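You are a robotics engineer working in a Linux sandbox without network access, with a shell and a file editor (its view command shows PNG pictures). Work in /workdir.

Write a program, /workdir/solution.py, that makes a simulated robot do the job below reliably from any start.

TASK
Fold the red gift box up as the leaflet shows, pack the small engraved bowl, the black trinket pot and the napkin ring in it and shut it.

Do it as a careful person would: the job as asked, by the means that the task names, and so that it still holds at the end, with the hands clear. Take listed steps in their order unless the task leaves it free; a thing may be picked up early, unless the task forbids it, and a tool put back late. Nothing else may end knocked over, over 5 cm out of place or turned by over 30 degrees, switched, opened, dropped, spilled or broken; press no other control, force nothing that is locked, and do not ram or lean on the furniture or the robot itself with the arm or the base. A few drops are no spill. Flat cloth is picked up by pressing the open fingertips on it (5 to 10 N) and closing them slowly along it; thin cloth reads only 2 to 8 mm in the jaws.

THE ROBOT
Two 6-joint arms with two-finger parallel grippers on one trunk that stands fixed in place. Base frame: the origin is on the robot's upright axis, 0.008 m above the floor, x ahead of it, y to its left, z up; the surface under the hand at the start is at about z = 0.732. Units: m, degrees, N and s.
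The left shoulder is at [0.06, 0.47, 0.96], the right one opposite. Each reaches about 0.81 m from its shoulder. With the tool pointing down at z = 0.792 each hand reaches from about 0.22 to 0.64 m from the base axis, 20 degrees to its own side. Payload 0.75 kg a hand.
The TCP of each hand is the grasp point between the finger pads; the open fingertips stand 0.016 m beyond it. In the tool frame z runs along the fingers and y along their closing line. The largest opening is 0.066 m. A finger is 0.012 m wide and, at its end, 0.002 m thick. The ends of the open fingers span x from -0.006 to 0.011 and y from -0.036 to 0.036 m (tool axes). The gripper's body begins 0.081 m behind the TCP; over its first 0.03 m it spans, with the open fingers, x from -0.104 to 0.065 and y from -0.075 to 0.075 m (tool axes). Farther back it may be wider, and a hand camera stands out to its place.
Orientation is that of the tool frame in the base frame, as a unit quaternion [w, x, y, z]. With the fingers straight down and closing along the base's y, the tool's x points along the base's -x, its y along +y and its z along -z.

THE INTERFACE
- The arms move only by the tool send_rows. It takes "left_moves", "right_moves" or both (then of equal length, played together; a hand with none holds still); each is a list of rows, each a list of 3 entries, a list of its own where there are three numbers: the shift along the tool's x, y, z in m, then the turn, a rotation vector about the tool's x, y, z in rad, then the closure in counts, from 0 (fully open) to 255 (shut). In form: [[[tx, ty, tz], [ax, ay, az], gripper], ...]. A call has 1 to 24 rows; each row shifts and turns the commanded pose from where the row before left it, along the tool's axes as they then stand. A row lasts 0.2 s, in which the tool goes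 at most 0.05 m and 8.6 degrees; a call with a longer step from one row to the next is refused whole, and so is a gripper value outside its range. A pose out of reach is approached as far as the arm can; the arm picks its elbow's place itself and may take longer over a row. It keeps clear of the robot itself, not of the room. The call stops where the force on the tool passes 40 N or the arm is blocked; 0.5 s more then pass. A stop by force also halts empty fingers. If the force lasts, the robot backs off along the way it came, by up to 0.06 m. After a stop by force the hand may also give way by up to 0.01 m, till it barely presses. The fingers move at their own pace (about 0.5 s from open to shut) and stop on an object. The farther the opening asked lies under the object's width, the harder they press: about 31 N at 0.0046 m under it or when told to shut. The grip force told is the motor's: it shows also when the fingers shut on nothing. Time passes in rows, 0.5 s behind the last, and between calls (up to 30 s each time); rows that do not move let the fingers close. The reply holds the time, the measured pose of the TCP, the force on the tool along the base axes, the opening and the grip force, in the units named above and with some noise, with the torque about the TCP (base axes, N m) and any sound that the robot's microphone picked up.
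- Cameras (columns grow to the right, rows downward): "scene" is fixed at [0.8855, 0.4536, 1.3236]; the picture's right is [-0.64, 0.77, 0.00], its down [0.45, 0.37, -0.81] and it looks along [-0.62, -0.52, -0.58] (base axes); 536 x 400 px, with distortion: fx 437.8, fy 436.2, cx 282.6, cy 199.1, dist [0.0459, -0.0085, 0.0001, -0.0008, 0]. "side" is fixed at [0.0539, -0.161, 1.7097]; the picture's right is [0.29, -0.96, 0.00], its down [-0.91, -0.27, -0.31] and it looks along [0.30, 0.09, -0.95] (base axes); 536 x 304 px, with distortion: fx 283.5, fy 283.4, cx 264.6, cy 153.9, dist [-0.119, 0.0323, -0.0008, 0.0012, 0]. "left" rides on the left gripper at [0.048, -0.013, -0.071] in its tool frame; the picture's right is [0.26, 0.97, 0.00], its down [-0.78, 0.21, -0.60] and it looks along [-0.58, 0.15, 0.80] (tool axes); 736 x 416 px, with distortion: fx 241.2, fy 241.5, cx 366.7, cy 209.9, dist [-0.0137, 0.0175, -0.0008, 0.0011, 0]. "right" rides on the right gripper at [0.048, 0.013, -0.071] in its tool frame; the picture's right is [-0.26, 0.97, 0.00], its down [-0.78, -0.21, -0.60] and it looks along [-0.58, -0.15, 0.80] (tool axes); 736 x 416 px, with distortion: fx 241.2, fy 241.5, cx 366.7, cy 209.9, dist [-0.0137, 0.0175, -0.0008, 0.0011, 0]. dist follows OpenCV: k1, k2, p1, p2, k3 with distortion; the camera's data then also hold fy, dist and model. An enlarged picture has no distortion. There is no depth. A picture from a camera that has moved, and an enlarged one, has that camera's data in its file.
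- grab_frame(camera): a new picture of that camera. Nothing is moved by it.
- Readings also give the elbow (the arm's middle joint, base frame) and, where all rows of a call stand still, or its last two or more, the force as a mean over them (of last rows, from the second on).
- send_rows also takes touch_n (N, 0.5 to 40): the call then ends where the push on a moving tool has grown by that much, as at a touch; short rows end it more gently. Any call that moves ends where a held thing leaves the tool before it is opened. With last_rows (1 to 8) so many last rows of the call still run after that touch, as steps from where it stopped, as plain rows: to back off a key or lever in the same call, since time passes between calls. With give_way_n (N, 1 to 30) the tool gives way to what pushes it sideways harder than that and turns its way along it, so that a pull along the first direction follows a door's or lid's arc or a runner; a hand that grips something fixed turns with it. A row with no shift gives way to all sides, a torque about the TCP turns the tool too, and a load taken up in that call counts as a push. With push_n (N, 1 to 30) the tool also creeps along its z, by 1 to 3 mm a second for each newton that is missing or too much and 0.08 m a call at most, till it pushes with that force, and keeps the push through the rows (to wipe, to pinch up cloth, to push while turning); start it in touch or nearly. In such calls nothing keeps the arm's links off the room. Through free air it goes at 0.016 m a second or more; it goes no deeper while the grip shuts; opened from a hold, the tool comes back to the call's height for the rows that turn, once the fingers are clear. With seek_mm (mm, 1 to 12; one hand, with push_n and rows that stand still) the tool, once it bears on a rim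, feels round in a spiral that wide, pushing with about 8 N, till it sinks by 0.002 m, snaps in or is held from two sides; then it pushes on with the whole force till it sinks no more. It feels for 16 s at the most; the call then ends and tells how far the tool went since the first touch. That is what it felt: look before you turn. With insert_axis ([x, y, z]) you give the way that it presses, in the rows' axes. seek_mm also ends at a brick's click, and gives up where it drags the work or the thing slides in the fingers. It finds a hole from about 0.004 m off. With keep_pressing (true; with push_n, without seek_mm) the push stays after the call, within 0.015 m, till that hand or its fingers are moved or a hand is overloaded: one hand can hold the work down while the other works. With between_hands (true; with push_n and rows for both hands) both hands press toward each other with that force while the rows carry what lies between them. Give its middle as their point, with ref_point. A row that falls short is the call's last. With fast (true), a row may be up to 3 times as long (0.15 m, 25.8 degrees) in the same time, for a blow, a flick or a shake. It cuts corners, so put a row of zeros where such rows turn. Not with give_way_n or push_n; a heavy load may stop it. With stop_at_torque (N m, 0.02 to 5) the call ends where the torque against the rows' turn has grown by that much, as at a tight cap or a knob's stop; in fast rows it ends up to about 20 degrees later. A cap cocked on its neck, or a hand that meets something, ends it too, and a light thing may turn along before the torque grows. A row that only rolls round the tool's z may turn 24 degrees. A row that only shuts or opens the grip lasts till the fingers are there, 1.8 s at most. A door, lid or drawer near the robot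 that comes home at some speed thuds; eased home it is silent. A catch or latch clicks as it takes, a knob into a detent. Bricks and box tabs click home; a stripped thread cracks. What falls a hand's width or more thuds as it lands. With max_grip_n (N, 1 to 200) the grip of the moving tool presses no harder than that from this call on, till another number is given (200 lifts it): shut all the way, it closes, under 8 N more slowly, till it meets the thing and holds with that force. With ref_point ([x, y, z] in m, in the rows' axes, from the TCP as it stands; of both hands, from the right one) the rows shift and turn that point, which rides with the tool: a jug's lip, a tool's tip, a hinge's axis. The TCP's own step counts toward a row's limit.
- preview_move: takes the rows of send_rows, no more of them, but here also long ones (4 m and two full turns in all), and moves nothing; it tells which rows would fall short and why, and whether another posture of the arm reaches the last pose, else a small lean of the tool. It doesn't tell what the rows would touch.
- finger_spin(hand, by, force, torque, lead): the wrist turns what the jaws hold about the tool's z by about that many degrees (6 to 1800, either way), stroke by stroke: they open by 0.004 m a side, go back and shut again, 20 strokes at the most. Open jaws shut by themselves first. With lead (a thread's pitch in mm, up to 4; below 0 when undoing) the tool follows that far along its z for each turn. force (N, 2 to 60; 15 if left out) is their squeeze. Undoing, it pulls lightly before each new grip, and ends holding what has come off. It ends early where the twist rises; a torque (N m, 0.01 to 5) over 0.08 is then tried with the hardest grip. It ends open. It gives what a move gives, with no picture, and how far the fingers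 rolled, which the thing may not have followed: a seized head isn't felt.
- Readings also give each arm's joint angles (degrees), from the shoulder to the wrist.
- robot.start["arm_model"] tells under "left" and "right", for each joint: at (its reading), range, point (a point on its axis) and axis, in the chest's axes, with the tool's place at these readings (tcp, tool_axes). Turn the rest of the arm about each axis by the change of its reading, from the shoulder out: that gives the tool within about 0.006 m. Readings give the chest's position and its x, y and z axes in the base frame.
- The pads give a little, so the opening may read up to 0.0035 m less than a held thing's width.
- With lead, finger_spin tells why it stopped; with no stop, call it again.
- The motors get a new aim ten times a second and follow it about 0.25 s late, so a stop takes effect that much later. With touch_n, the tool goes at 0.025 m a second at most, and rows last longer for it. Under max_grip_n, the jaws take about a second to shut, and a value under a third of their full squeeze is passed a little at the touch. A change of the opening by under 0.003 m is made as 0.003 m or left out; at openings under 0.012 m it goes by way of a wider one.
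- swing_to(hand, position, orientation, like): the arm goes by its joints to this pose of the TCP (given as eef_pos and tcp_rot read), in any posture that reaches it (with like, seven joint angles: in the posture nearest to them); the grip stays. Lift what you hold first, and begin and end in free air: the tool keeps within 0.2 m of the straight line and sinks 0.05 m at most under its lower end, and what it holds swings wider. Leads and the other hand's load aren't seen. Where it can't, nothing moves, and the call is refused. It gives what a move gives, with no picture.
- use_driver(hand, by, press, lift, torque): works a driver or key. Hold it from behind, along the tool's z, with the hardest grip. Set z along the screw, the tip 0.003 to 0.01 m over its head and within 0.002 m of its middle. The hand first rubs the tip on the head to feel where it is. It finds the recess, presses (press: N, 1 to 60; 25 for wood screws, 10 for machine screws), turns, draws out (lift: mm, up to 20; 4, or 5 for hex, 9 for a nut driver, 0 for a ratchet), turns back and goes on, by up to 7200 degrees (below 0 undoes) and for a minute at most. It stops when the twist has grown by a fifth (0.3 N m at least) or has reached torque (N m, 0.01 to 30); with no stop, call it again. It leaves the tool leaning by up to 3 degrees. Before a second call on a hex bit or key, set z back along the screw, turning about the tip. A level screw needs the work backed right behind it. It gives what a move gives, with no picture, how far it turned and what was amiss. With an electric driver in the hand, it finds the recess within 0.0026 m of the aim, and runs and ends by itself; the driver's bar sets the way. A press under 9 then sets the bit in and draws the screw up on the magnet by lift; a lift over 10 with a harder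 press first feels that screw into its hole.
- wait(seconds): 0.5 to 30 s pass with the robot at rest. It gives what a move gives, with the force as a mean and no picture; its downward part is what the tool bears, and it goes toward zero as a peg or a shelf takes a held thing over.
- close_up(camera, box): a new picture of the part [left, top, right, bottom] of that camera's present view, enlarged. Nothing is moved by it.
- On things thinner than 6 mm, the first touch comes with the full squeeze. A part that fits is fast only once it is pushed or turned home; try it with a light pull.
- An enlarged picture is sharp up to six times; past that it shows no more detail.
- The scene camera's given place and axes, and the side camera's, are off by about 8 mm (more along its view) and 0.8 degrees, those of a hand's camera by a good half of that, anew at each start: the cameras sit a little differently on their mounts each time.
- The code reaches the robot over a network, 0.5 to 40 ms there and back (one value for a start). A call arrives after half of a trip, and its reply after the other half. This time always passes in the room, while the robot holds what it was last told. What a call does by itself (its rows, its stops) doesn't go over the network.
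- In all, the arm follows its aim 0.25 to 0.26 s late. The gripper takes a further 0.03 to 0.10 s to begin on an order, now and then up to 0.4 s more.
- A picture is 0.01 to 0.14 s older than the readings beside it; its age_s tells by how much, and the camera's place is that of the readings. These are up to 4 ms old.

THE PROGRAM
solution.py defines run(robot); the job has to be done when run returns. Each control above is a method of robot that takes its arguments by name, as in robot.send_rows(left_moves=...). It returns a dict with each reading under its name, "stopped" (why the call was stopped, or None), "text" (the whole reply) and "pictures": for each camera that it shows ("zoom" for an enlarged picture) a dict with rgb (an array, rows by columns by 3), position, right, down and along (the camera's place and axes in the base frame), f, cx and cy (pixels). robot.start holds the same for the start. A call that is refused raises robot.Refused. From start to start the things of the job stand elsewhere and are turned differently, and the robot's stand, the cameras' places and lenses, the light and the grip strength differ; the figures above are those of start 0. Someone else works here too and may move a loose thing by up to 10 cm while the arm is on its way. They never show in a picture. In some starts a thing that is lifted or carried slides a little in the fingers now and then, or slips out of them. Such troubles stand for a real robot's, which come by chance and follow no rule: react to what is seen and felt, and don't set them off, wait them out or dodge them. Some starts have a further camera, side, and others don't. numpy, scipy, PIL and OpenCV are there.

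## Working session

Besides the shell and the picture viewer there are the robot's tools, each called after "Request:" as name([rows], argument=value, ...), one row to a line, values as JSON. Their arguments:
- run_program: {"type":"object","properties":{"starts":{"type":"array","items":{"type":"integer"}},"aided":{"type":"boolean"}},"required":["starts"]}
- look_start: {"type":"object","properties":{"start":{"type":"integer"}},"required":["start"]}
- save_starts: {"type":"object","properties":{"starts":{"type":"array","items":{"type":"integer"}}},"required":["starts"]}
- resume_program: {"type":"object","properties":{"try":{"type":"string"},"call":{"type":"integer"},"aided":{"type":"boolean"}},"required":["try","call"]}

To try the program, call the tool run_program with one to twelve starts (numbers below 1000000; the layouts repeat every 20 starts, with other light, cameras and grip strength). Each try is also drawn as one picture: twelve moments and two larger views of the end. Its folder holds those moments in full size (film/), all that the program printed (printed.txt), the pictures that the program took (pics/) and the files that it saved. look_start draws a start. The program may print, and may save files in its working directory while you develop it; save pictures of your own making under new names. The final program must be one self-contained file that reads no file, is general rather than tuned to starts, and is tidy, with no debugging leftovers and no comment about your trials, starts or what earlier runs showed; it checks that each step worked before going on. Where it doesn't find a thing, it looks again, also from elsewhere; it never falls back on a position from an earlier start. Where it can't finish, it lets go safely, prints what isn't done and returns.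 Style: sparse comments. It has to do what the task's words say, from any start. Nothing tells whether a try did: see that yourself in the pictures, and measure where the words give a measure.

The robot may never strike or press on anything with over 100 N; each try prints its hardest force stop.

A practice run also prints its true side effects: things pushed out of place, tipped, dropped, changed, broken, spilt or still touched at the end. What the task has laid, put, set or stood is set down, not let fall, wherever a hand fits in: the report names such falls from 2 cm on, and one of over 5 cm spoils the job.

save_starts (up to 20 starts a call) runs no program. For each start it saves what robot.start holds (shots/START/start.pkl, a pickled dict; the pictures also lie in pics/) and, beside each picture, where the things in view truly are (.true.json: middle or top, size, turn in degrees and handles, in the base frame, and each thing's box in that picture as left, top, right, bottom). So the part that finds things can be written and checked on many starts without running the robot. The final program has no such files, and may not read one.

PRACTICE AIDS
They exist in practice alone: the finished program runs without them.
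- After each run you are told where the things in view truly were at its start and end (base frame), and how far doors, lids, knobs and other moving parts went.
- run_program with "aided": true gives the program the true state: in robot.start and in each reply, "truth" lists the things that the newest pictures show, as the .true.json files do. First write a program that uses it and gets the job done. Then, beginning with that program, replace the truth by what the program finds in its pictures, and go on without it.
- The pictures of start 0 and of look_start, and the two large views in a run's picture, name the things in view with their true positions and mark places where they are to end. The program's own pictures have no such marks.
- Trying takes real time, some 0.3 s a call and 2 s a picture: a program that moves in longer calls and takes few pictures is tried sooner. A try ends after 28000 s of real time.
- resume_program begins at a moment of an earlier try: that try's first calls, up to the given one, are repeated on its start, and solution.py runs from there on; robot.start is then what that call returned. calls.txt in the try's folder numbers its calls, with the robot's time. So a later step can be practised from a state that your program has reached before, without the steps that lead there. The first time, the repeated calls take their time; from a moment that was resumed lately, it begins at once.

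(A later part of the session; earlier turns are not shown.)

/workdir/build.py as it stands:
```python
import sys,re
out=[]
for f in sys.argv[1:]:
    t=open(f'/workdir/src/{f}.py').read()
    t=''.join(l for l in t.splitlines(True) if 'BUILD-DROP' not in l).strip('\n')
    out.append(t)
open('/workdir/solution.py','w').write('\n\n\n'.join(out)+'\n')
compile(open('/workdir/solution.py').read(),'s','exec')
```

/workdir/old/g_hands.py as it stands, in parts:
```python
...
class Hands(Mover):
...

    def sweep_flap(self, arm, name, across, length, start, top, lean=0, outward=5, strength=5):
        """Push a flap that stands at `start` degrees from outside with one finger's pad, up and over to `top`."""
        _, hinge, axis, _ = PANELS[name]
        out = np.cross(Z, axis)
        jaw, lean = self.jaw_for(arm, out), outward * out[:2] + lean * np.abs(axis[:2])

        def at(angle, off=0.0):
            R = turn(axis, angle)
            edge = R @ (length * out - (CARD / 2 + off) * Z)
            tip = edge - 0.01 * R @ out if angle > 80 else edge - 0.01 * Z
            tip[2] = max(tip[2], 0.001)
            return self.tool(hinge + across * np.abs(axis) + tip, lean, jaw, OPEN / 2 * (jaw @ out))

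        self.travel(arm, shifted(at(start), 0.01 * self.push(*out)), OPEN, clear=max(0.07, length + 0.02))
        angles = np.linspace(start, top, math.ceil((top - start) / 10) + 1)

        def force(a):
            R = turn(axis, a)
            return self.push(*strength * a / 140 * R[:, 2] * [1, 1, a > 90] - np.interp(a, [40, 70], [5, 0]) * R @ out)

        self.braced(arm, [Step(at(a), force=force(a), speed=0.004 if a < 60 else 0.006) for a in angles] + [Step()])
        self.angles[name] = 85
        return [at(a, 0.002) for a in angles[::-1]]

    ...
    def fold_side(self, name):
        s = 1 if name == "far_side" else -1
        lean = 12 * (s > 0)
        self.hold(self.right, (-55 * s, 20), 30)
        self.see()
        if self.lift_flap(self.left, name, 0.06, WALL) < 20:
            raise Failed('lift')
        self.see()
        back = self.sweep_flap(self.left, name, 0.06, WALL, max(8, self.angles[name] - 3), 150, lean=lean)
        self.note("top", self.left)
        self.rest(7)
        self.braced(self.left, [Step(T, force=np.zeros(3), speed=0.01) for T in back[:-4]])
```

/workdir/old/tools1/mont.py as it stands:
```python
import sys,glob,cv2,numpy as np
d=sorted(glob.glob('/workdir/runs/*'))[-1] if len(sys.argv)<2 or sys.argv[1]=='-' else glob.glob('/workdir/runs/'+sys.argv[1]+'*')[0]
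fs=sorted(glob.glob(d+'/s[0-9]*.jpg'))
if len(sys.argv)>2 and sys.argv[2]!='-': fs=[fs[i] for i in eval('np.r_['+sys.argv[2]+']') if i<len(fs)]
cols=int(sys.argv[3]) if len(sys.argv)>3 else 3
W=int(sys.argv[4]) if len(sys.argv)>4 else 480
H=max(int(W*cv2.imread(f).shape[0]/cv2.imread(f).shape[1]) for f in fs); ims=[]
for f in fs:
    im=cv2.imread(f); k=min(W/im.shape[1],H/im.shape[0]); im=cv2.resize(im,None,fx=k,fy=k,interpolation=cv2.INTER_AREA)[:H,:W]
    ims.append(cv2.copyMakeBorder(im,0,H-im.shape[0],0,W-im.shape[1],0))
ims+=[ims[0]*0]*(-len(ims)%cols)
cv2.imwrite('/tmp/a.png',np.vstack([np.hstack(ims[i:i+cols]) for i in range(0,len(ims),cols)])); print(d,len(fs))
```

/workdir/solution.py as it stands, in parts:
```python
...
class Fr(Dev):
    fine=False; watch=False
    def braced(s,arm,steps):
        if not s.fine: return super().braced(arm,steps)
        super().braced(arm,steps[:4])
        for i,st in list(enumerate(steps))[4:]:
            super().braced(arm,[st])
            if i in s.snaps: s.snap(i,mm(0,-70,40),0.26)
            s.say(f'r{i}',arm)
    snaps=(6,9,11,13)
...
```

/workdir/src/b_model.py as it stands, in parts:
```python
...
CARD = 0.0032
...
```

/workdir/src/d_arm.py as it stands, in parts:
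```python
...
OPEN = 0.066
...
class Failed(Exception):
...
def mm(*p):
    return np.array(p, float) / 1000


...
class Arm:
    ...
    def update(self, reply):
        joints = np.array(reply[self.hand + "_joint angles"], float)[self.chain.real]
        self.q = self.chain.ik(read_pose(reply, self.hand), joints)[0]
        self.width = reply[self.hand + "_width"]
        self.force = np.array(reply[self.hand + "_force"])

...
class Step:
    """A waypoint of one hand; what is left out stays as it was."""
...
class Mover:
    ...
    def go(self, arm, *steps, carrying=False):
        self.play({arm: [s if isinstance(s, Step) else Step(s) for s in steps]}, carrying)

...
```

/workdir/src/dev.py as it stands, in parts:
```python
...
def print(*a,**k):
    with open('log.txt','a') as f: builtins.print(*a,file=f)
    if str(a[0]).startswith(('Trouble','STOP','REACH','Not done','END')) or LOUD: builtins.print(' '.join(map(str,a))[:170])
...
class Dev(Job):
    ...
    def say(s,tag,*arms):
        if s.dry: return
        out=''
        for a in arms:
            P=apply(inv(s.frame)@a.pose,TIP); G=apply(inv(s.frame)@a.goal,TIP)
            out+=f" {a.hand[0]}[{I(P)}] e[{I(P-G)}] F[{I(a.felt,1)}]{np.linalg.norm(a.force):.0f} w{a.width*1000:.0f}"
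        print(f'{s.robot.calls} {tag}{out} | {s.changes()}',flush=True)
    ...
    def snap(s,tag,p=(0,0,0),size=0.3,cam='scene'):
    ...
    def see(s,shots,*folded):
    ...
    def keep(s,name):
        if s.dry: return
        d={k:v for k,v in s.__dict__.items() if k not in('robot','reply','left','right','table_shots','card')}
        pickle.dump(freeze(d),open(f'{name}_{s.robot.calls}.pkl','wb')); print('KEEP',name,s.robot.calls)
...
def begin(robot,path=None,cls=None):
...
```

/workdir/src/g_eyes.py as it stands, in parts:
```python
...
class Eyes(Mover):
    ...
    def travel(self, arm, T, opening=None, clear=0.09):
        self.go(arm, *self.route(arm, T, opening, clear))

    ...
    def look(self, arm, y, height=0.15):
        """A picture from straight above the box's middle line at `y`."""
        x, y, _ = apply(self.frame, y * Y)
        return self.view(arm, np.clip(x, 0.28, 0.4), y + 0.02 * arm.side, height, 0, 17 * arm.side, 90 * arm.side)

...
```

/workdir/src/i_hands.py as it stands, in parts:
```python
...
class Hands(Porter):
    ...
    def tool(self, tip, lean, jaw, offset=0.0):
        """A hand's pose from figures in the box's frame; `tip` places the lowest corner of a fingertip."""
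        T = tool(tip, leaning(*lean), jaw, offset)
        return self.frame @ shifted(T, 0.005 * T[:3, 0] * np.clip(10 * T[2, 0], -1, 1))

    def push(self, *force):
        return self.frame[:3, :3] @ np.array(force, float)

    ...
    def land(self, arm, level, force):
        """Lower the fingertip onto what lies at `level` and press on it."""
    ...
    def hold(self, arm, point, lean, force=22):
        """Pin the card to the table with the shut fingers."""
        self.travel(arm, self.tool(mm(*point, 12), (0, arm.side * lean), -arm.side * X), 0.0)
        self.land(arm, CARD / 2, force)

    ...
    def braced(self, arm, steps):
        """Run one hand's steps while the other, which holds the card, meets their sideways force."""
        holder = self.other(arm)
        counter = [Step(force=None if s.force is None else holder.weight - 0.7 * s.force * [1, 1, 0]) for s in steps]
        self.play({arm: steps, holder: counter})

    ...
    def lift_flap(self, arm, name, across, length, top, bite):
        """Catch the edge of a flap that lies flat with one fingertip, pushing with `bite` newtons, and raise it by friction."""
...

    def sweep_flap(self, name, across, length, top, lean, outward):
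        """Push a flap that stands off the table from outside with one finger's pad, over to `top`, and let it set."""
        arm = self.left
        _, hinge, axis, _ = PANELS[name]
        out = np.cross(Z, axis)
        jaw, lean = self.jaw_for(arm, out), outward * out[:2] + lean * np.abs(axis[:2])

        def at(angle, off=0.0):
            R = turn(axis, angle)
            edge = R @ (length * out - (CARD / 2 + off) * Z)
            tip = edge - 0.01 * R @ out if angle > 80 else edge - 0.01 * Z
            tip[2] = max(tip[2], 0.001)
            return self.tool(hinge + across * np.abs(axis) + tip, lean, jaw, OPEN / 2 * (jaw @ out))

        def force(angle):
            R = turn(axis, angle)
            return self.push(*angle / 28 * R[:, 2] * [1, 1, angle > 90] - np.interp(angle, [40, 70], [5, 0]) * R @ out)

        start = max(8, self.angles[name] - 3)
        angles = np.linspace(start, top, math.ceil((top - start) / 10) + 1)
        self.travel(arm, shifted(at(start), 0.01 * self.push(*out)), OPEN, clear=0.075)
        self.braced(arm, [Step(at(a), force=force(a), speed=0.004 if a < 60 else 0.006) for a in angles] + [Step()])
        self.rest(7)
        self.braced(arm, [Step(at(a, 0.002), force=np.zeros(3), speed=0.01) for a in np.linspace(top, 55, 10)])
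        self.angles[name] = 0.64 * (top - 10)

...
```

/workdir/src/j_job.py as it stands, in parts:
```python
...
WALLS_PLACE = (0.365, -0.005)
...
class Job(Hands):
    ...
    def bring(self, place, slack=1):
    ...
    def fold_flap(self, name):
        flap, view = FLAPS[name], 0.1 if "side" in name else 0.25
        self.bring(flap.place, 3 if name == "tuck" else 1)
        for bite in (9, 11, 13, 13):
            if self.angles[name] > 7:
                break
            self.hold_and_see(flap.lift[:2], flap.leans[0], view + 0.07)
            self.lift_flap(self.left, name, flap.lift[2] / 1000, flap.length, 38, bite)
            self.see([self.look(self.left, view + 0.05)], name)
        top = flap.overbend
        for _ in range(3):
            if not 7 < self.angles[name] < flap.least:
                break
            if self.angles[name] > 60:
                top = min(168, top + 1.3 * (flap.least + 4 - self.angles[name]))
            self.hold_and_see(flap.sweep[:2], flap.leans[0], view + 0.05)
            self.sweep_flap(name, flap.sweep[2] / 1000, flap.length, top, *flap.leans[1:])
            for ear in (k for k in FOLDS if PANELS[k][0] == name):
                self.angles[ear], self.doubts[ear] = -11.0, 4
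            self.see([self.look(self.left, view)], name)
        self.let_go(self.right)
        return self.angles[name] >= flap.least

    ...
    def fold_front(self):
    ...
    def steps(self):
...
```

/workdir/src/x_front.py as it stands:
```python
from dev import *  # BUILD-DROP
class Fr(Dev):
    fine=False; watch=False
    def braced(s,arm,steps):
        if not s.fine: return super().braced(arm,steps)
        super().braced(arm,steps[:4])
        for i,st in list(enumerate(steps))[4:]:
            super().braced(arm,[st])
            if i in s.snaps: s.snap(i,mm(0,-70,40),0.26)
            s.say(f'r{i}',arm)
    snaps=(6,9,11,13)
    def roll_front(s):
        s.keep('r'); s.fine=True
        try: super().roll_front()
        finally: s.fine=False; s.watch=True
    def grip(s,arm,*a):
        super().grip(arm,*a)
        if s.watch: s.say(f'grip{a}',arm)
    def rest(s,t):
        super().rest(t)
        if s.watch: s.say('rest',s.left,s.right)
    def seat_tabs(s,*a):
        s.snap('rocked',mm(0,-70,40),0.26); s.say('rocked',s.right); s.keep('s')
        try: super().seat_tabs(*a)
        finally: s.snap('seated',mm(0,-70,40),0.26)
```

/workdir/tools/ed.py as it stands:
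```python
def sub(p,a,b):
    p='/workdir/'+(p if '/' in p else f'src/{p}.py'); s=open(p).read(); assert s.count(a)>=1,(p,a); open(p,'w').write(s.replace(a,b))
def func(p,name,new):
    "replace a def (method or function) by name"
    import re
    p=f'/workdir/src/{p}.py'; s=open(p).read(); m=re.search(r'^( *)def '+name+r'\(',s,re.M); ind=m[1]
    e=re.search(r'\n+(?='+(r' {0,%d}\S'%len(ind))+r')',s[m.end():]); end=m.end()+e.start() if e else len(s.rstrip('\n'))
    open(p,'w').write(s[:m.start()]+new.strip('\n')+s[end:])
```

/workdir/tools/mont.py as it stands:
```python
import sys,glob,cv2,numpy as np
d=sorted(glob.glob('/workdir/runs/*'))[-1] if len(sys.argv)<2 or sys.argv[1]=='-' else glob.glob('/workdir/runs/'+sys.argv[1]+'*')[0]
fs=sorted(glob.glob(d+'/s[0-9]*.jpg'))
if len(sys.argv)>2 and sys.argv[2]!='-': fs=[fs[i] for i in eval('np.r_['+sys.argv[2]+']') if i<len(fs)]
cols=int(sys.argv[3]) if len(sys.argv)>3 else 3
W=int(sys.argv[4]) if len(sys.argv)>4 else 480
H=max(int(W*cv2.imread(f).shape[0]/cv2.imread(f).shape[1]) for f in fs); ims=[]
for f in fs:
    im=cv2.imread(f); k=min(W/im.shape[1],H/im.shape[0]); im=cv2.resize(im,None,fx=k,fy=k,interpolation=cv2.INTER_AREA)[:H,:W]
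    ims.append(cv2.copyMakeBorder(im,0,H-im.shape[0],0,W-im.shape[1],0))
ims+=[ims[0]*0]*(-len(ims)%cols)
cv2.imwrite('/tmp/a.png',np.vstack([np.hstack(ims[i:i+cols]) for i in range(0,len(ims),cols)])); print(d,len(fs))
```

View /tmp/a.png

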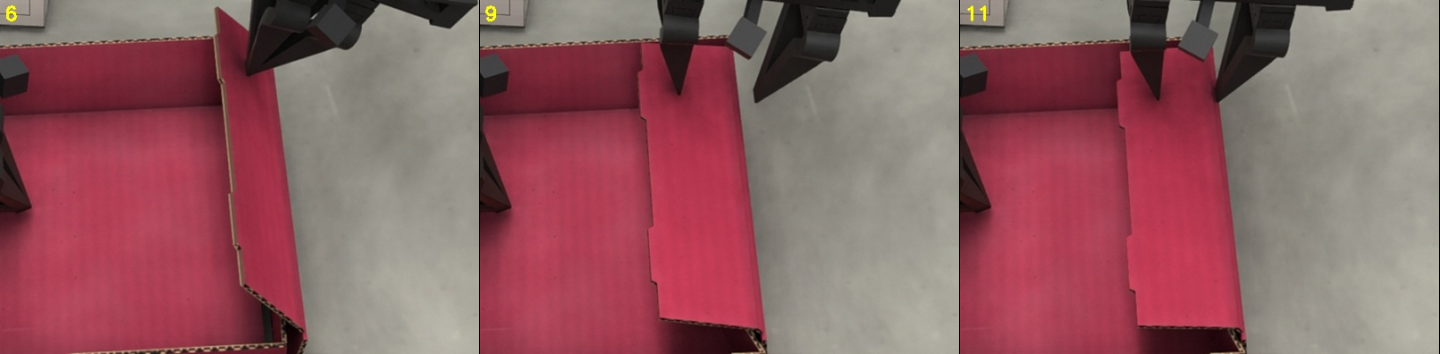

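```bash
cd /workdir && cat > src/x.py <<'E'
from x_front import *  # BUILD-DROP
def run(robot):
    s=begin(robot,'082_start204/07',Fr); s.snaps=(13,)
    try: s.fold_front()
    except Failed as e: print('Trouble',e)
E
cat > bf <<'E'
#!/bin/sh
cd /workdir && python3 build.py a_geom b_model c_vision d_arm e_track f_find g_eyes h_items i_hands j_job dev x_front x
E
chmod +x bf; ./bf
```

```text
(no output)
```

Request:
resume_program(try="082_start204", call=274, aided=true)

```text
start 204: the program ran to its end; ended at 706 s after 89 calls; force stops 1, the hardest at 40 N; side effects: bx box inner is still touched; picture: runs/084_start204/film.png
truly, at the start (base frame, m): red gift box middle [0.415, 0.158, 0.745], turned 16.0 degrees; small engraved bowl middle [0.299, -0.177, 0.756], turned -69.0 degrees; red gift box inside top [0.414, 0.16, 0.746], turned 16.0 degrees; black trinket pot middle [0.413, -0.122, 0.754], turned -136.0 degrees; napkin ring middle [0.62, -0.077, 0.755], turned -170.0 degrees; red gift box back wall middle [0.384, 0.267, 0.745], turned to -0.0 degrees (shut 90.0, open 0.0); red gift box right back ear middle [0.502, 0.3, 0.745], turned to 0.0 degrees (shut 90.0, open 0.0); red gift box right side middle [0.533, 0.192, 0.745], turned to 0.0 degrees (shut 90.0, open 0.0); red gift box left back ear middle [0.265, 0.232, 0.745], turned to 0.0 degrees (shut 90.0, open 0.0); red gift box left side middle [0.296, 0.124, 0.745], turned to 0.0 degrees (shut 90.0, open 0.0); red gift box lid middle [0.354, 0.371, 0.745], turned to 0.0 degrees (shut 90.0, open 0.0); red gift box front wall middle [0.446, 0.049, 0.745], turned to -0.0 degrees (shut 90.0, open 0.0); red gift box left front ear middle [0.327, 0.016, 0.745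], turned to -0.0 degrees (shut 90.0, open 0.0); red gift box right lid wing middle [0.461, 0.405, 0.745], turned to 0.0 degrees (shut 90.0, open 0.0); red gift box left lid wing middle [0.245, 0.343, 0.745], turned to 0.0 degrees (shut 90.0, open 0.0); red gift box wall top middle [0.454, 0.02, 0.745], turned to -0.0 degrees (shut 90.0, open 0.0)
truly, at the end (base frame, m): red gift box middle [0.365, -0.005, 0.745], turned 0.0 degrees; small engraved bowl middle [0.326, -0.381, 0.756], turned -64.0 degrees; red gift box inside top [0.365, -0.004, 0.746], turned 0.0 degrees; black trinket pot middle [0.469, -0.373, 0.754], turned -135.0 degrees; napkin ring middle [0.383, -0.472, 0.755], turned 69.0 degrees; red gift box right front ear middle [0.434, -0.088, 0.772], turned to 89.4 degrees (shut 90.0, open 0.0); red gift box wall top middle [0.366, -0.092, 0.8], turned to 46.6 degrees (shut 90.0, open 0.0); red gift box inner wall middle [0.365, -0.074, 0.781], turned to 100.5 degrees (shut 90.0, open 0.0); red gift box front wall middle [0.366, -0.093, 0.772], turned to 87.5 degrees (shut 90.0, open 0.0); red gift box right side middle [0.462, -0.005, 0.772], turned to 88.0 degrees (shut 90.0, open 0.0); red gift box left front ear middle [0.297, -0.089, 0.772], turned to 89.4 degrees (shut 90.0, open 0.0); red gift box right back ear middle [0.432, 0.08, 0.772], turned to 87.4 degrees (shut 90.0, open 0.0); red gift box left side middle [0.267, -0.006, 0.772], turned to 88.0 degrees (shut 90.0, open 0.0); red gift box left back ear middle [0.296, 0.08, 0.772], turned to 85.8 degrees (shut 90.0, open 0.0); red gift box back wall middle [0.364, 0.108, 0.745], turned to -0.0 degrees (shut 90.0, open 0.0); red gift box lid middle [0.363, 0.216, 0.745], turned to 0.0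 degrees (shut 90.0, open 0.0)
truly, parts that move: red gift box back wall turns from 90 (shut) to 0 (open) degrees: -0 at the start, -0.5 to 0.3 on the way, -0 at the end; red gift box right back ear turns from 90 (shut) to 0 (open) degrees: 0 at the start, -23.3 to 149 on the way, 87.4 at the end; red gift box right side turns from 90 (shut) to 0 (open) degrees: 0 at the start, 0 to 144.7 on the way, 88 at the end; red gift box left back ear turns from 90 (shut) to 0 (open) degrees: 0 at the start, -33.2 to 146.5 on the way, 85.8 at the end; red gift box left side turns from 90 (shut) to 0 (open) degrees: 0 at the start, 0 to 148.1 on the way, 88 at the end; red gift box lid turns from 90 (shut) to 0 (open) degrees: 0 at the start, 0 to 0.2 on the way, 0 at the end; red gift box front wall turns from 90 (shut) to 0 (open) degrees: -0 at the start, -0 to 90.9 on the way, 87.5 at the end; red gift box left front ear turns from 90 (shut) to 0 (open) degrees: -0 at the start, -33.3 to 147 on the way, 89.4 at the end
STOP stopped in row 1 (left hand): the force on the tool passed its limit at 40 N (the readings are from after the 
Trouble the front wall's tabs didn't click
```

```bash
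cd /workdir && sed -n '/KEEP r/,$p' runs/084_start204/log.txt | cut -c1-150; python3 tools/mont.py 084
```

```text
KEEP r 308
313 r4 r[54,-101,91] e[1,0,-2] F[-3,-1,1]9 w0 | F=61 I=43 T=10 fBE=88 nS=87
314 r5 r[54,-73,91] e[1,1,-2] F[-1,0,-3]9 w0 | F=79 I=41 T=9 nFE=88
315 r6 r[55,-77,79] e[2,3,3] F[0,-1,0]7 w0 | F=82 I=43 nFE=89
316 r7 r[55,-76,72] e[3,4,3] F[-3,-1,-4]10 w24 | F=90 I=42 T=10 fFE=92 nFE=90
317 r8 r[55,-74,63] e[3,3,2] F[-3,-1,-5]11 w40 | F=91 I=59 T=15 nFE=92
318 r9 r[55,-74,54] e[4,0,5] F[-1,2,-11]18 w44 | I=81 T=9 fS=78 nFE=98
319 r10 r[57,-69,52] e[6,4,14] F[0,3,-18]26 w41 | I=86 T=10 fBE=89 nFE=103
320 r11 r[57,-69,50] e[6,5,22] F[0,1,-11]30 w37 | I=96 T=6 box=358,-7,745y-1 fFE=91 fS=79 nFE=94
321 r12 r[57,-69,47] e[7,5,26] F[1,1,-16]35 w37 | I=97 T=9 fBE=90 fS=80 nFE=95
323 r13 r[58,-68,41] e[9,12,27] F[0,0,-21]26 w40 | F=90 I=105 box=358,-6,745y-1 fFE=90 fS=81 nFE=90
324 grip(0.0,) r[58,-74,40] e[9,6,26] F[1,3,-25]34 w26 | I=116 T=11 box=359,-6,745y-1 fBE=92 fS=83 nFE=91
326 rest l[22,56,2] e[-2,2,-1] F[0,-1,-16]33 w0 r[61,-80,39] e[4,-6,-1] F[1,4,-13]5 w11 | I=125 T=39 box=361,-5,745y0 fBE=97 fS=87 nFE=90
327 grip(0.03,) r[61,-75,40] e[3,-1,0] F[0,1,-10]5 w30 | F=86 I=106 T=24 fFE=89 nFE=89
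STOP stopped in row 1 (left hand): the force on the tool passed its limit at 40 N (the readings are from after the 
328 grip(0.0,) r[63,-78,41] e[5,-4,1] F[0,3,-12]9 w12 | F=90 I=126 T=34 box=363,-4,745y0 fBE=96 fFE=90 nFE=90
331 rocked r[65,-78,40] e[0,0,0] F[1,1,-10]20 w8 | I=122 T=57 box=364,-2,745y0 fS=88 nS=88
KEEP s 331
338 grip(0.0, 5) r[66,-78,37] e[1,0,-3] F[1,2,-17]13 w9 | I=120 T=58 box=365,-2,745y0 fBE=88
340 rest l[-58,-70,56] e[4,7,-2] F[4,-11,-40]13 w0 r[65,-78,35] e[1,0,-5] F[1,2,-17]10 w9 | I=116 T=63
341 grip(0.0,) r[65,-78,35] e[1,0,-5] F[1,2,-17]7 w8 | I=117
342 grip(0.0, 5) r[66,-78,35] e[1,0,-6] F[1,1,-16]10 w9 | I=116
344 rest l[-61,-64,44] e[1,13,-14] F[4,-11,-40]1 w0 r[66,-78,35] e[1,0,-6] F[1,1,-17]10 w9 | I=117
345 grip(0.0,) r[66,-78,35] e[1,0,-6] F[1,1,-17]9 w8 | T=62
346 grip(0.0, 5) r[66,-78,35] e[1,0,-6] F[1,1,-17]10 w8 | 
348 rest l[-64,-60,35] e[-2,17,-23] F[3,-9,-37]4 w0 r[66,-78,35] e[2,0,-6] F[1,1,-15]10 w8 | 
349 grip(0.0,) r[66,-78,35] e[2,0,-6] F[1,1,-15]12 w8 | I=118
350 grip(0.0, 5) r[66,-78,35] e[2,0,-6] F[1,1,-15]11 w8 | 
351 rest l[-64,-60,35] e[-2,17,-23] F[3,-9,-37]2 w0 r[66,-78,35] e[2,0,-6] F[1,1,-16]9 w8 | 
352 grip(0.0,) r[66,-78,35] e[2,0,-6] F[1,1,-16]10 w8 | 
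353 grip(0.0, 5) r[66,-78,35] e[2,0,-6] F[1,1,-16]10 w8 | 
354 rest l[-64,-60,35] e[-2,17,-23] F[3,-9,-37]4 w0 r[66,-78,35] e[2,0,-6] F[0,1,-14]10 w8 | 
355 grip(0.0,) r[66,-78,35] e[2,0,-6] F[0,1,-14]12 w8 | T=61
356 grip(0.0, 5) r[66,-78,35] e[2,0,-6] F[0,1,-14]11 w8 | 
357 rest l[-64,-60,35] e[-2,17,-23] F[3,-9,-37]3 w0 r[66,-78,35] e[2,0,-6] F[0,1,-15]11 w8 | 
358 grip(0.0,) r[66,-78,35] e[2,0,-6] F[0,1,-15]11 w8 | 
359 grip(0.034,) r[66,-79,32] e[2,-1,-8] F[0,1,-12]5 w34 | F=87 I=100 T=46 box=365,-5,745y0 fBE=87 fFE=89 nFE=89
Trouble the front wall's tabs didn't click
/workdir/runs/084_start204 3
```

View /tmp/a.png

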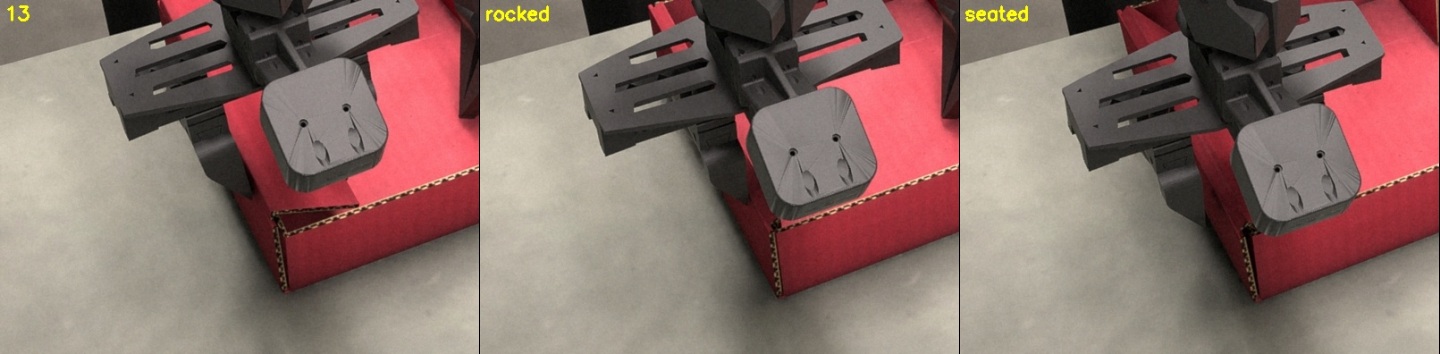

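```bash
cd /workdir
sed -n '/^def track/,/^def calibrate/p' src/e_track.py | head -90
```

```text
def track(shots, frame, angles, doubts, reaches):
    """Fit the box's place and, within their `doubts`, its folds; also gives the share of its edges that were found."""
    spread = np.array([0.02, 0.02, 1e-5, 1e-5, 1e-5, 0.1] + [doubts.get(k, 0.01) for k in FOLDS])
    x = np.zeros(len(spread))

    def state():
        return frame @ twist(x[:6]), {k: angles[k] + change for k, change in zip(FOLDS, x[6:])}

    for reach in reaches:
        matches = [find_edges(shot, panel_poses(*state()), reach) for shot in shots]
        for _ in range(3):
            poses = panel_poses(*state())
            hinges = np.array([apply(poses[k], PANELS[k][1]) for k in FOLDS])
            axes = np.array([poses[k][:3, :3] @ PANELS[k][2] for k in FOLDS])
            H, b = np.diag(1 / spread ** 2), x / spread ** 2
            for shot, match in zip(shots, matches):
                if len(match[0]) >= 10:
                    r, P, g = edge_residuals(shot, shot.camera, poses, match)
                    J = np.c_[by_motion(P, g, poses["floor"]), by_turns(P, g, hinges, axes) * ANCESTRY[EDGE_OWNER[match[0]]]]
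                    H, b = add_shot(H, b, J, -by_motion(P, g, shot.camera), r, 5e-4)
            x -= np.linalg.solve(H, b)
    return *state(), sum(len(match[0]) for match in matches) / (10 + sum(match[3] for match in matches))


def search_fold(shots, frame, angles, name):
    """The angle, to some degrees, at which most of a flap's edges are found."""
    chosen = ANCESTRY[EDGE_OWNER, FOLDS.index(name)] > 0
    candidates = np.arange(-20 if "ear" in name else 0, 126, 4)
    scores = []
    for angle in candidates:
        poses = panel_poses(frame, {**angles, name: angle})
        matches = [find_edges(shot, poses, 3, chosen) for shot in shots]
        scores.append(sum(len(match[0]) - 0.5 * match[3] for match in matches))
    return float(candidates[np.argmax(np.convolve(np.pad(scores, 1, "edge"), [1, 2, 1], "valid"))])


def search_lid(shots, frame, angles):
    """The angles of back wall and lid at which the box covers the red of the pictures best."""
    reds = [((2 * shot.red - 1) * (1 - shot.fingers))[::2, ::2] for shot in shots]
    views = [inv(shot.camera) for shot in shots]

    def cover(back, lid):
        poses = panel_poses(frame, {**angles, "back": back, "lid": lid})
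        outlines = [PANELS[k][3] @ T[:3, :2].T + T[:3, 3] for k, T in poses.items()]
        score = 0
        for shot, view, red in zip(shots, views, reds):
            mask = np.zeros(red.shape, np.uint8)
            pixels = np.round(shot.pixels(apply(view, np.vstack(outlines))) / 2).astype(np.int32)
            for corners in np.split(pixels, np.cumsum([len(outline) for outline in outlines[:-1]])):
                cv2.fillPoly(mask, [corners], 1)
            score += red[mask > 0].sum()
        return score

    back, lid = max(itertools.product(range(0, 91, 10), range(0, 91, 10)), key=lambda pair: cover(*pair))
    return max(itertools.product(range(back - 12, min(back + 13, 91), 2), range(lid - 14, lid + 15, 2)),
               key=lambda pair: cover(*pair))
```

```bash
cd /workdir && PYTHONPATH=tools python3 - <<'E'
from ed import *
sub('i_hands','def sweep_flap(self, name, across','def sweep_flap(self, arm, name, across')
sub('i_hands','''and let it set."""
        arm = self.left
''','''and let it set."""
''')
sub('j_job','self.sweep_flap(name,','self.sweep_flap(self.left, name,')
E
cat > src/x_front.py <<'E'
from dev import *  # BUILD-DROP
class Fr(Dev):
    watch=False
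    def pic(s,tag,y=-110): s.snap(tag,mm(0,y,30),0.3); s.say(tag,s.left,s.right)
    def rest(s,t):
        super().rest(t)
        if s.watch: s.pic('rest')
    def press_ridge(s):
        arm=s.right
        def at(y,z=0): return s.tool(mm(0,y,z),(0,-5),Y)
        s.travel(arm,at(-168,8),0.0,clear=0.07)
        s.land(arm,-CARD/2,3)
        s.braced(arm,[Step(at(-150),force=-Z,speed=0.004)])
        for f in (8,14,18,22):
            s.braced(arm,[Step(at(-145),force=s.push(0,f,-3),speed=0.002),Step(),Step()]); s.say(f'ridge{f}',s.left,arm)
        s.rest(5)
        s.braced(arm,[Step(force=s.push(0,8,0)),Step(force=np.zeros(3)),Step(at(-165,4),speed=0.005)])
    def crease(s):
        s.bring(WALLS_PLACE,2.5)
        s.hold(s.left,(0,60),26)
        for bite in (8,10,12,12):
            s.see([s.look(s.right,-0.1)],'inner')
            if s.angles['inner']>7: break
            s.lift_flap(s.right,'inner',0.0,0.0495,42,bite)
        s.watch=True
        s.sweep_flap(s.right,'inner',0.0,0.0495,178,0,10)
        s.say('swept')
        s.keep('q')
        s.press_ridge(); s.pic('pressed')
        s.watch=False
        s.angles.update(top=55,inner=65); s.doubts.update(top=10,inner=10)
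        s.see([s.look(s.right,-0.1)],'inner')
        s.keep('r')
E
cat > src/x.py <<'E'
from x_front import *  # BUILD-DROP
def run(robot):
    s=begin(robot,'082_start204/07',Fr)
    try: s.crease()
    except Failed as e: print('Trouble',e)
E
./bf
```

```text
(no output)
```

Request:
resume_program(try="082_start204", call=274, aided=true)

```text
start 204: the program ran to its end; ended at 587 s after 25 calls; force stops 1, the hardest at 40 N; side effects: bx box is still touched; bx box roll is still touched; bx box inner is still touched; picture: runs/085_start204/film.png
truly, at the start (base frame, m): red gift box middle [0.415, 0.158, 0.745], turned 16.0 degrees; small engraved bowl middle [0.299, -0.177, 0.756], turned -69.0 degrees; red gift box inside top [0.414, 0.16, 0.746], turned 16.0 degrees; black trinket pot middle [0.413, -0.122, 0.754], turned -136.0 degrees; napkin ring middle [0.62, -0.077, 0.755], turned -170.0 degrees; red gift box back wall middle [0.384, 0.267, 0.745], turned to -0.0 degrees (shut 90.0, open 0.0); red gift box right back ear middle [0.502, 0.3, 0.745], turned to 0.0 degrees (shut 90.0, open 0.0); red gift box right side middle [0.533, 0.192, 0.745], turned to 0.0 degrees (shut 90.0, open 0.0); red gift box left back ear middle [0.265, 0.232, 0.745], turned to 0.0 degrees (shut 90.0, open 0.0); red gift box left side middle [0.296, 0.124, 0.745], turned to 0.0 degrees (shut 90.0, open 0.0); red gift box lid middle [0.354, 0.371, 0.745], turned to 0.0 degrees (shut 90.0, open 0.0); red gift box front wall middle [0.446, 0.049, 0.745], turned to -0.0 degrees (shut 90.0, open 0.0); red gift box left front ear middle [0.327, 0.016, 0.745], turned to -0.0 degrees (shut 90.0, open 0.0); red gift box right lid wing middle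 [0.461, 0.405, 0.745], turned to 0.0 degrees (shut 90.0, open 0.0); red gift box left lid wing middle [0.245, 0.343, 0.745], turned to 0.0 degrees (shut 90.0, open 0.0); red gift box wall top middle [0.454, 0.02, 0.745], turned to -0.0 degrees (shut 90.0, open 0.0)
truly, at the end (base frame, m): red gift box middle [0.36, -0.007, 0.745], turned 1.0 degrees; small engraved bowl middle [0.326, -0.381, 0.756], turned -64.0 degrees; red gift box inside top [0.36, -0.005, 0.746], turned 1.0 degrees; black trinket pot middle [0.469, -0.373, 0.754], turned -135.0 degrees; napkin ring middle [0.383, -0.472, 0.755], turned 69.0 degrees; red gift box front wall middle [0.361, -0.112, 0.764], turned to 47.2 degrees (shut 90.0, open 0.0); red gift box wall top middle [0.361, -0.131, 0.787], turned to 12.9 degrees (shut 90.0, open 0.0); red gift box back wall middle [0.359, 0.106, 0.745], turned to 0.0 degrees (shut 90.0, open 0.0); red gift box inner wall middle [0.361, -0.139, 0.815], turned to 17.2 degrees (shut 90.0, open 0.0); red gift box right front ear middle [0.438, -0.089, 0.779], turned to 90.0 degrees (shut 90.0, open 0.0); red gift box left back ear middle [0.289, 0.077, 0.775], turned to 85.9 degrees (shut 90.0, open 0.0); red gift box left front ear middle [0.291, -0.093, 0.775], turned to 86.2 degrees (shut 90.0, open 0.0); red gift box right back ear middle [0.436, 0.078, 0.779], turned to 87.5 degrees (shut 90.0, open 0.0); red gift box left side middle [0.26, -0.008, 0.771], turned to 83.6 degrees (shut 90.0, open 0.0); red gift box right side middle [0.465, -0.006, 0.77], turned to 71.7 degrees (shut 90.0, open 0.0); red gift box lid middle [0.357, 0.214, 0.745], turned to -0.0 degrees (shut 90.0, open 0.0)
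truly, parts that move: red gift box back wall turns from 90 (shut) to 0 (open) degrees: -0 at the start, -0 to -0 on the way, 0 at the end; red gift box right back ear turns from 90 (shut) to 0 (open) degrees: 0 at the start, 0 to 87.5 on the way, 87.5 at the end; red gift box right side turns from 90 (shut) to 0 (open) degrees: 0 at the start, 0 to 71.7 on the way, 71.7 at the end; red gift box left back ear turns from 90 (shut) to 0 (open) degrees: 0 at the start, 0 to 86 on the way, 85.9 at the end; red gift box left side turns from 90 (shut) to 0 (open) degrees: 0 at the start, 0 to 83.6 on the way, 83.6 at the end; red gift box lid turns from 90 (shut) to 0 (open) degrees: 0 at the start, 0 to 0 on the way, -0 at the end; red gift box front wall turns from 90 (shut) to 0 (open) degrees: -0 at the start, -0 to 47.2 on the way, 47.2 at the end; red gift box left front ear turns from 90 (shut) to 0 (open) degrees: -0 at the start, -0 to 86.3 on the way, 86.2 at the end
STOP stopped in row 17 (right hand): the force on the tool passed its limit at 40 N (the readings are from after th
Trouble stopped in row 17 (right hand): the force on the tool passed its limit at 40 N (the readings are from after the stop); the commanded pose is now the measured one
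```

```bash
cd /workdir && tail -n +2 runs/085_start204/log.txt | cut -c1-170; python3 tools/mont.py 085
```

```text
282 see 0.90 369,-6,743y-0 I2 fS79 | box=358,-9,745y0
296 see 0.93 370,-5,743y0 I11 | I=9 T=-1 box=359,-8,745y0
STOP stopped in row 17 (right hand): the force on the tool passed its limit at 40 N (the readings are from after th
Trouble stopped in row 17 (right hand): the force on the tool passed its limit at 40 N (the readings are from after the stop); the commanded pose is now the measured oneTraceback (most recent call last):
  File "/workdir/tools/mont.py", line 7, in <module>
    H=max(int(W*cv2.imread(f).shape[0]/cv2.imread(f).shape[1]) for f in fs); ims=[]
ValueError: max() iterable argument is empty
```

```bash
cd /workdir && python3 - <<'E'
p='src/x_front.py'; s=open(p).read()
s=s.replace("    def press_ridge(s):","""    fine=0
    def braced(s,arm,steps):
        if not s.fine: return super().braced(arm,steps)
        for i in range(0,len(steps),s.fine):
            super().braced(arm,steps[i:i+s.fine]); s.say(f'b{i}',arm)
            if i>=s.last: raise Failed('enough')
    def press_ridge(s):""")
s=s.replace("        s.watch=True\n","        s.keep('p'); s.watch=True; s.fine=1; s.last=13\n")
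open(p,'w').write(s)
E
./bf
```

```text
(no output)
```

Request:
resume_program(try="082_start204", call=274, aided=true)

```text
start 204: the program ran to its end; ended at 592 s after 37 calls; force stops 0; side effects: bx box is still touched; bx box roll is still touched; bx box inner is still touched; picture: runs/086_start204/film.png
truly, at the start (base frame, m): red gift box middle [0.415, 0.158, 0.745], turned 16.0 degrees; small engraved bowl middle [0.299, -0.177, 0.756], turned -69.0 degrees; red gift box inside top [0.414, 0.16, 0.746], turned 16.0 degrees; black trinket pot middle [0.413, -0.122, 0.754], turned -136.0 degrees; napkin ring middle [0.62, -0.077, 0.755], turned -170.0 degrees; red gift box back wall middle [0.384, 0.267, 0.745], turned to -0.0 degrees (shut 90.0, open 0.0); red gift box right back ear middle [0.502, 0.3, 0.745], turned to 0.0 degrees (shut 90.0, open 0.0); red gift box right side middle [0.533, 0.192, 0.745], turned to 0.0 degrees (shut 90.0, open 0.0); red gift box left back ear middle [0.265, 0.232, 0.745], turned to 0.0 degrees (shut 90.0, open 0.0); red gift box left side middle [0.296, 0.124, 0.745], turned to 0.0 degrees (shut 90.0, open 0.0); red gift box lid middle [0.354, 0.371, 0.745], turned to 0.0 degrees (shut 90.0, open 0.0); red gift box front wall middle [0.446, 0.049, 0.745], turned to -0.0 degrees (shut 90.0, open 0.0); red gift box left front ear middle [0.327, 0.016, 0.745], turned to -0.0 degrees (shut 90.0, open 0.0); red gift box right lid wing middle [0.461, 0.405, 0.745], turned to 0.0 degrees (shut 90.0, open 0.0); red gift box left lid wing middle [0.245, 0.343, 0.745], turned to 0.0 degrees (shut 90.0, open 0.0); red gift box wall top middle [0.454, 0.02, 0.745], turned to -0.0 degrees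 (shut 90.0, open 0.0)
truly, at the end (base frame, m): red gift box middle [0.359, -0.007, 0.745], turned 0.0 degrees; small engraved bowl middle [0.326, -0.381, 0.756], turned -64.0 degrees; red gift box inside top [0.359, -0.006, 0.746], turned 0.0 degrees; black trinket pot middle [0.469, -0.373, 0.754], turned -135.0 degrees; napkin ring middle [0.383, -0.472, 0.755], turned 69.0 degrees; red gift box front wall middle [0.359, -0.112, 0.765], turned to 47.7 degrees (shut 90.0, open 0.0); red gift box wall top middle [0.36, -0.132, 0.787], turned to 7.1 degrees (shut 90.0, open 0.0); red gift box inner wall middle [0.36, -0.14, 0.815], turned to 19.9 degrees (shut 90.0, open 0.0); red gift box back wall middle [0.358, 0.106, 0.745], turned to 0.0 degrees (shut 90.0, open 0.0); red gift box right front ear middle [0.436, -0.09, 0.779], turned to 90.0 degrees (shut 90.0, open 0.0); red gift box left back ear middle [0.288, 0.078, 0.775], turned to 85.9 degrees (shut 90.0, open 0.0); red gift box left front ear middle [0.289, -0.093, 0.775], turned to 86.2 degrees (shut 90.0, open 0.0); red gift box right back ear middle [0.435, 0.078, 0.779], turned to 87.5 degrees (shut 90.0, open 0.0); red gift box left side middle [0.259, -0.008, 0.771], turned to 83.6 degrees (shut 90.0, open 0.0); red gift box right side middle [0.464, -0.007, 0.77], turned to 71.7 degrees (shut 90.0, open 0.0); red gift box lid middle [0.358, 0.214, 0.745], turned to -0.0 degrees (shut 90.0, open 0.0)
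truly, parts that move: red gift box back wall turns from 90 (shut) to 0 (open) degrees: -0 at the start, -0 to -0 on the way, 0 at the end; red gift box right back ear turns from 90 (shut) to 0 (open) degrees: 0 at the start, 0 to 87.5 on the way, 87.5 at the end; red gift box right side turns from 90 (shut) to 0 (open) degrees: 0 at the start, 0 to 71.7 on the way, 71.7 at the end; red gift box left back ear turns from 90 (shut) to 0 (open) degrees: 0 at the start, 0 to 86 on the way, 85.9 at the end; red gift box left side turns from 90 (shut) to 0 (open) degrees: 0 at the start, 0 to 83.6 on the way, 83.6 at the end; red gift box lid turns from 90 (shut) to 0 (open) degrees: 0 at the start, 0 to 0 on the way, -0 at the end; red gift box front wall turns from 90 (shut) to 0 (open) degrees: -0 at the start, -0 to 47.7 on the way, 47.7 at the end; red gift box left front ear turns from 90 (shut) to 0 (open) degrees: -0 at the start, -0 to 86.3 on the way, 86.2 at the end
Trouble enough
```

```bash
cd /workdir && tail -n +2 runs/086_start204/log.txt | cut -c1-170
```

```text
282 see 0.90 368,-6,743y-0 I2 fS80 | 
296 see 0.89 369,-4,743y0 I12 fS77 | I=10 T=-1 box=359,-7,745y0
KEEP p 296
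298 b0 r[2,-163,4] e[2,0,-3] F[-3,3,2]14 w66 | I=9
299 b1 r[2,-163,5] e[2,-2,-5] F[-4,1,10]9 w66 | I=10 T=0
300 b2 r[2,-162,11] e[2,-4,-7] F[-4,2,9]11 w66 | I=14 T=2
301 b3 r[2,-160,18] e[2,-6,-7] F[-4,3,6]14 w66 | I=19 T=5
302 b4 r[2,-154,26] e[2,-7,-5] F[-4,2,5]13 w66 | I=26 T=10
303 b5 r[2,-144,33] e[2,-3,-4] F[-3,-1,7]7 w66 | F=8 I=27 T=12
304 b6 r[3,-135,40] e[3,-2,-1] F[-2,2,-1]12 w66 | F=12 I=31 T=14
305 b7 r[4,-125,44] e[4,0,0] F[-2,2,-4]11 w66 | F=14 I=39 T=16
306 b8 r[5,-118,44] e[5,-1,-1] F[-2,3,-5]13 w66 | F=19 I=40
307 b9 r[5,-112,44] e[5,-3,-1] F[-1,5,-10]17 w66 | F=22 T=17
308 b10 r[6,-110,41] e[6,-7,-3] F[-2,6,-9]20 w66 | F=24
309 b11 r[6,-104,38] e[6,-8,-3] F[-3,6,-6]14 w66 | F=34 I=31 T=13
310 b12 r[1,-93,33] e[1,-3,-5] F[-2,2,-1]11 w66 | F=45 I=22 T=8
311 b13 r[2,-90,29] e[2,-4,-5] F[-1,3,-6]11 w66 | F=48 I=20 T=7
Trouble enough
```

```bash
cd /workdir && python3 - <<'E'
p='src/x_front.py'; s=open(p).read()
s=s.replace("    def press_ridge(s):","""    def fold_over(s):
        arm=s.right
        def at(y,z,lean,push,down): return Step(s.tool(mm(0,y,z),(0,-lean),Y),0.0,s.push(0,push,-down),0.004)
        s.travel(arm,at(-210,0,30,0,0).T,0.0,clear=0.04)
        s.braced(arm,[at(-196,0,30,5,0),at(-192,12,30,5,1),at(-183,24,20,5,3),at(-172,32,8,4,4),at(-158,37,0,4,4),
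                      at(-143,38,0,4,4),at(-129,35,0,3,4),at(-117,26,0,2,4),at(-110,15,0,1,5),at(-108,3,0,0,7),Step()])
        s.pic('folded')
        s.braced(arm,[at(-116,26,0,0,0),at(-140,42,0,0,0),at(-170,35,0,0,0)])
    def press_ridge(s):""")
s=s.replace("s.travel(arm,at(-168,8),0.0,clear=0.07)","s.go(arm,at(-168,8))")
open(p,'w').write(s)
E
cat > src/x.py <<'E'
from x_front import *  # BUILD-DROP
def run(robot):
    s=begin(robot,'086_start204/p',Fr)
    try:
        s.fine=1; s.last=99; s.watch=True
        s.fold_over(); s.fine=0; s.keep('q')
        s.press_ridge(); s.pic('pressed')
        s.angles.update(top=55,inner=65); s.doubts.update(top=10,inner=10)
        s.see([s.look(s.right,-0.1)],'inner')
        s.keep('r')
    except Failed as e: print('Trouble',e)
E
./bf
```

```text
(no output)
```

Request:
resume_program(try="086_start204", call=296, aided=true)

```text
start 204: the program ran to its end; ended at 587 s after 7 calls; force stops 1, the hardest at 43 N; side effects: bx box is still touched; bx box inner is still touched; picture: runs/087_start204/film.png
truly, at the start (base frame, m): red gift box middle [0.415, 0.158, 0.745], turned 16.0 degrees; small engraved bowl middle [0.299, -0.177, 0.756], turned -69.0 degrees; red gift box inside top [0.414, 0.16, 0.746], turned 16.0 degrees; black trinket pot middle [0.413, -0.122, 0.754], turned -136.0 degrees; napkin ring middle [0.62, -0.077, 0.755], turned -170.0 degrees; red gift box back wall middle [0.384, 0.267, 0.745], turned to -0.0 degrees (shut 90.0, open 0.0); red gift box right back ear middle [0.502, 0.3, 0.745], turned to 0.0 degrees (shut 90.0, open 0.0); red gift box right side middle [0.533, 0.192, 0.745], turned to 0.0 degrees (shut 90.0, open 0.0); red gift box left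 back ear middle [0.265, 0.232, 0.745], turned to 0.0 degrees (shut 90.0, open 0.0); red gift box left side middle [0.296, 0.124, 0.745], turned to 0.0 degrees (shut 90.0, open 0.0); red gift box lid middle [0.354, 0.371, 0.745], turned to 0.0 degrees (shut 90.0, open 0.0); red gift box front wall middle [0.446, 0.049, 0.745], turned to -0.0 degrees (shut 90.0, open 0.0); red gift box left front ear middle [0.327, 0.016, 0.745], turned to -0.0 degrees (shut 90.0, open 0.0); red gift box right lid wing middle [0.461, 0.405, 0.745], turned to 0.0 degrees (shut 90.0, open 0.0); red gift box left lid wing middle [0.245, 0.343, 0.745], turned to 0.0 degrees (shut 90.0, open 0.0); red gift box wall top middle [0.454, 0.02, 0.745], turned to -0.0 degrees (shut 90.0, open 0.0)
truly, at the end (base frame, m): red gift box middle [0.36, -0.007, 0.745], turned 1.0 degrees; small engraved bowl middle [0.326, -0.381, 0.756], turned -64.0 degrees; red gift box inside top [0.36, -0.005, 0.746], turned 1.0 degrees; black trinket pot middle [0.469, -0.373, 0.754], turned -135.0 degrees; napkin ring middle [0.383, -0.472, 0.755], turned 69.0 degrees; red gift box inner wall middle [0.361, -0.167, 0.767], turned to 52.8 degrees (shut 90.0, open 0.0); red gift box back wall middle [0.358, 0.107, 0.745], turned to 0.0 degrees (shut 90.0, open 0.0); red gift box wall top middle [0.361, -0.15, 0.745], turned to 4.2 degrees (shut 90.0, open 0.0); red gift box left back ear middle [0.288, 0.078, 0.775], turned to 85.9 degrees (shut 90.0, open 0.0); red gift box right back ear middle [0.436, 0.079, 0.779], turned to 87.5 degrees (shut 90.0, open 0.0); red gift box front wall middle [0.361, -0.12, 0.745], turned to 0.1 degrees (shut 90.0, open 0.0); red gift box left side middle [0.26, -0.008,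 0.771], turned to 83.6 degrees (shut 90.0, open 0.0); red gift box right front ear middle [0.437, -0.089, 0.779], turned to 90.0 degrees (shut 90.0, open 0.0); red gift box left front ear middle [0.29, -0.093, 0.775], turned to 86.2 degrees (shut 90.0, open 0.0); red gift box right side middle [0.464, -0.005, 0.77], turned to 71.7 degrees (shut 90.0, open 0.0); red gift box lid middle [0.357, 0.215, 0.745], turned to -0.0 degrees (shut 90.0, open 0.0)
truly, parts that move: red gift box back wall turns from 90 (shut) to 0 (open) degrees: -0 at the start, -0 to -0 on the way, 0 at the end; red gift box right back ear turns from 90 (shut) to 0 (open) degrees: 0 at the start, 0 to 87.5 on the way, 87.5 at the end; red gift box right side turns from 90 (shut) to 0 (open) degrees: 0 at the start, 0 to 71.7 on the way, 71.7 at the end; red gift box left back ear turns from 90 (shut) to 0 (open) degrees: 0 at the start, 0 to 86 on the way, 85.9 at the end; red gift box left side turns from 90 (shut) to 0 (open) degrees: 0 at the start, 0 to 83.6 on the way, 83.6 at the end; red gift box lid turns from 90 (shut) to 0 (open) degrees: 0 at the start, 0 to 0 on the way, -0 at the end; red gift box front wall turns from 90 (shut) to 0 (open) degrees: -0 at the start, -0.1 to 3.5 on the way, 0.1 at the end; red gift box left front ear turns from 90 (shut) to 0 (open) degrees: -0 at the start, -0 to 86.3 on the way, 86.2 at the end
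STOP stopped in row 4 (right hand): the force on the tool passed its limit at 43 N (the readings are from after the
Trouble stopped in row 4 (right hand): the force on the tool passed its limit at 43 N (the readings are from after the stop); the commanded pose is now the measured one
```

```bash
cd /workdir && tail -n +2 runs/087_start204/log.txt | cut -c1-170; python3 tools/mont.py 087
```

```text
300 b1 r[-1,-198,3] e[-1,-6,-9] F[-5,6,-12]15 w0 | I=14 T=1
301 b2 r[1,-192,19] e[1,-9,-5] F[-1,13,-22]22 w0 | I=25 T=7
302 b3 r[2,-188,26] e[2,-16,-6] F[-3,7,-5]36 w0 | I=33 T=8 box=359,-7,745y1
STOP stopped in row 4 (right hand): the force on the tool passed its limit at 43 N (the readings are from after the
Trouble stopped in row 4 (right hand): the force on the tool passed its limit at 43 N (the readings are from after the stop); the commanded pose is now the measured oneTraceback (most recent call last):
  File "/workdir/tools/mont.py", line 7, in <module>
    H=max(int(W*cv2.imread(f).shape[0]/cv2.imread(f).shape[1]) for f in fs); ims=[]
ValueError: max() iterable argument is empty
```

```bash
cd /workdir && python3 - <<'E'
import re
p='src/x_front.py'; s=open(p).read()
a=s.index("    def fold_over(s):"); b=s.index("    def press_ridge(s):")
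s=s[:a]+"""    def fold_over(s):
        arm=s.right
        def at(y,z,lean,push,down,opening=66): return Step(s.tool(mm(0,y,z),(0,-lean),Y,-opening/2000),opening/1000,s.push(0,push,-down),0.004)
        s.travel(arm,at(-206,1,10,0,0).T,OPEN,clear=0.04)
        s.braced(arm,[at(-195,1,10,5,0),at(-191,12,10,5,0),at(-181,24,10,4,0),at(-170,31,0,3,0),at(-161,34,-15,3,1,55),
                      at(-150,35,-25,3,2,45),at(-136,33,-25,3,3,40),at(-122,26,-20,3,4,40),at(-112,15,-10,2,5,40),at(-108,3,0,0,7,40),Step()])
        s.pic('folded'); s.fine=0
        s.braced(arm,[at(-116,26,0,0,0,40),at(-140,42,0,0,0,40),at(-148,66,0,0,0,40),at(-175,66,0,0,0,0)])
"""+s[b:]
open(p,'w').write(s)
E
./bf
```

```text
(no output)
```

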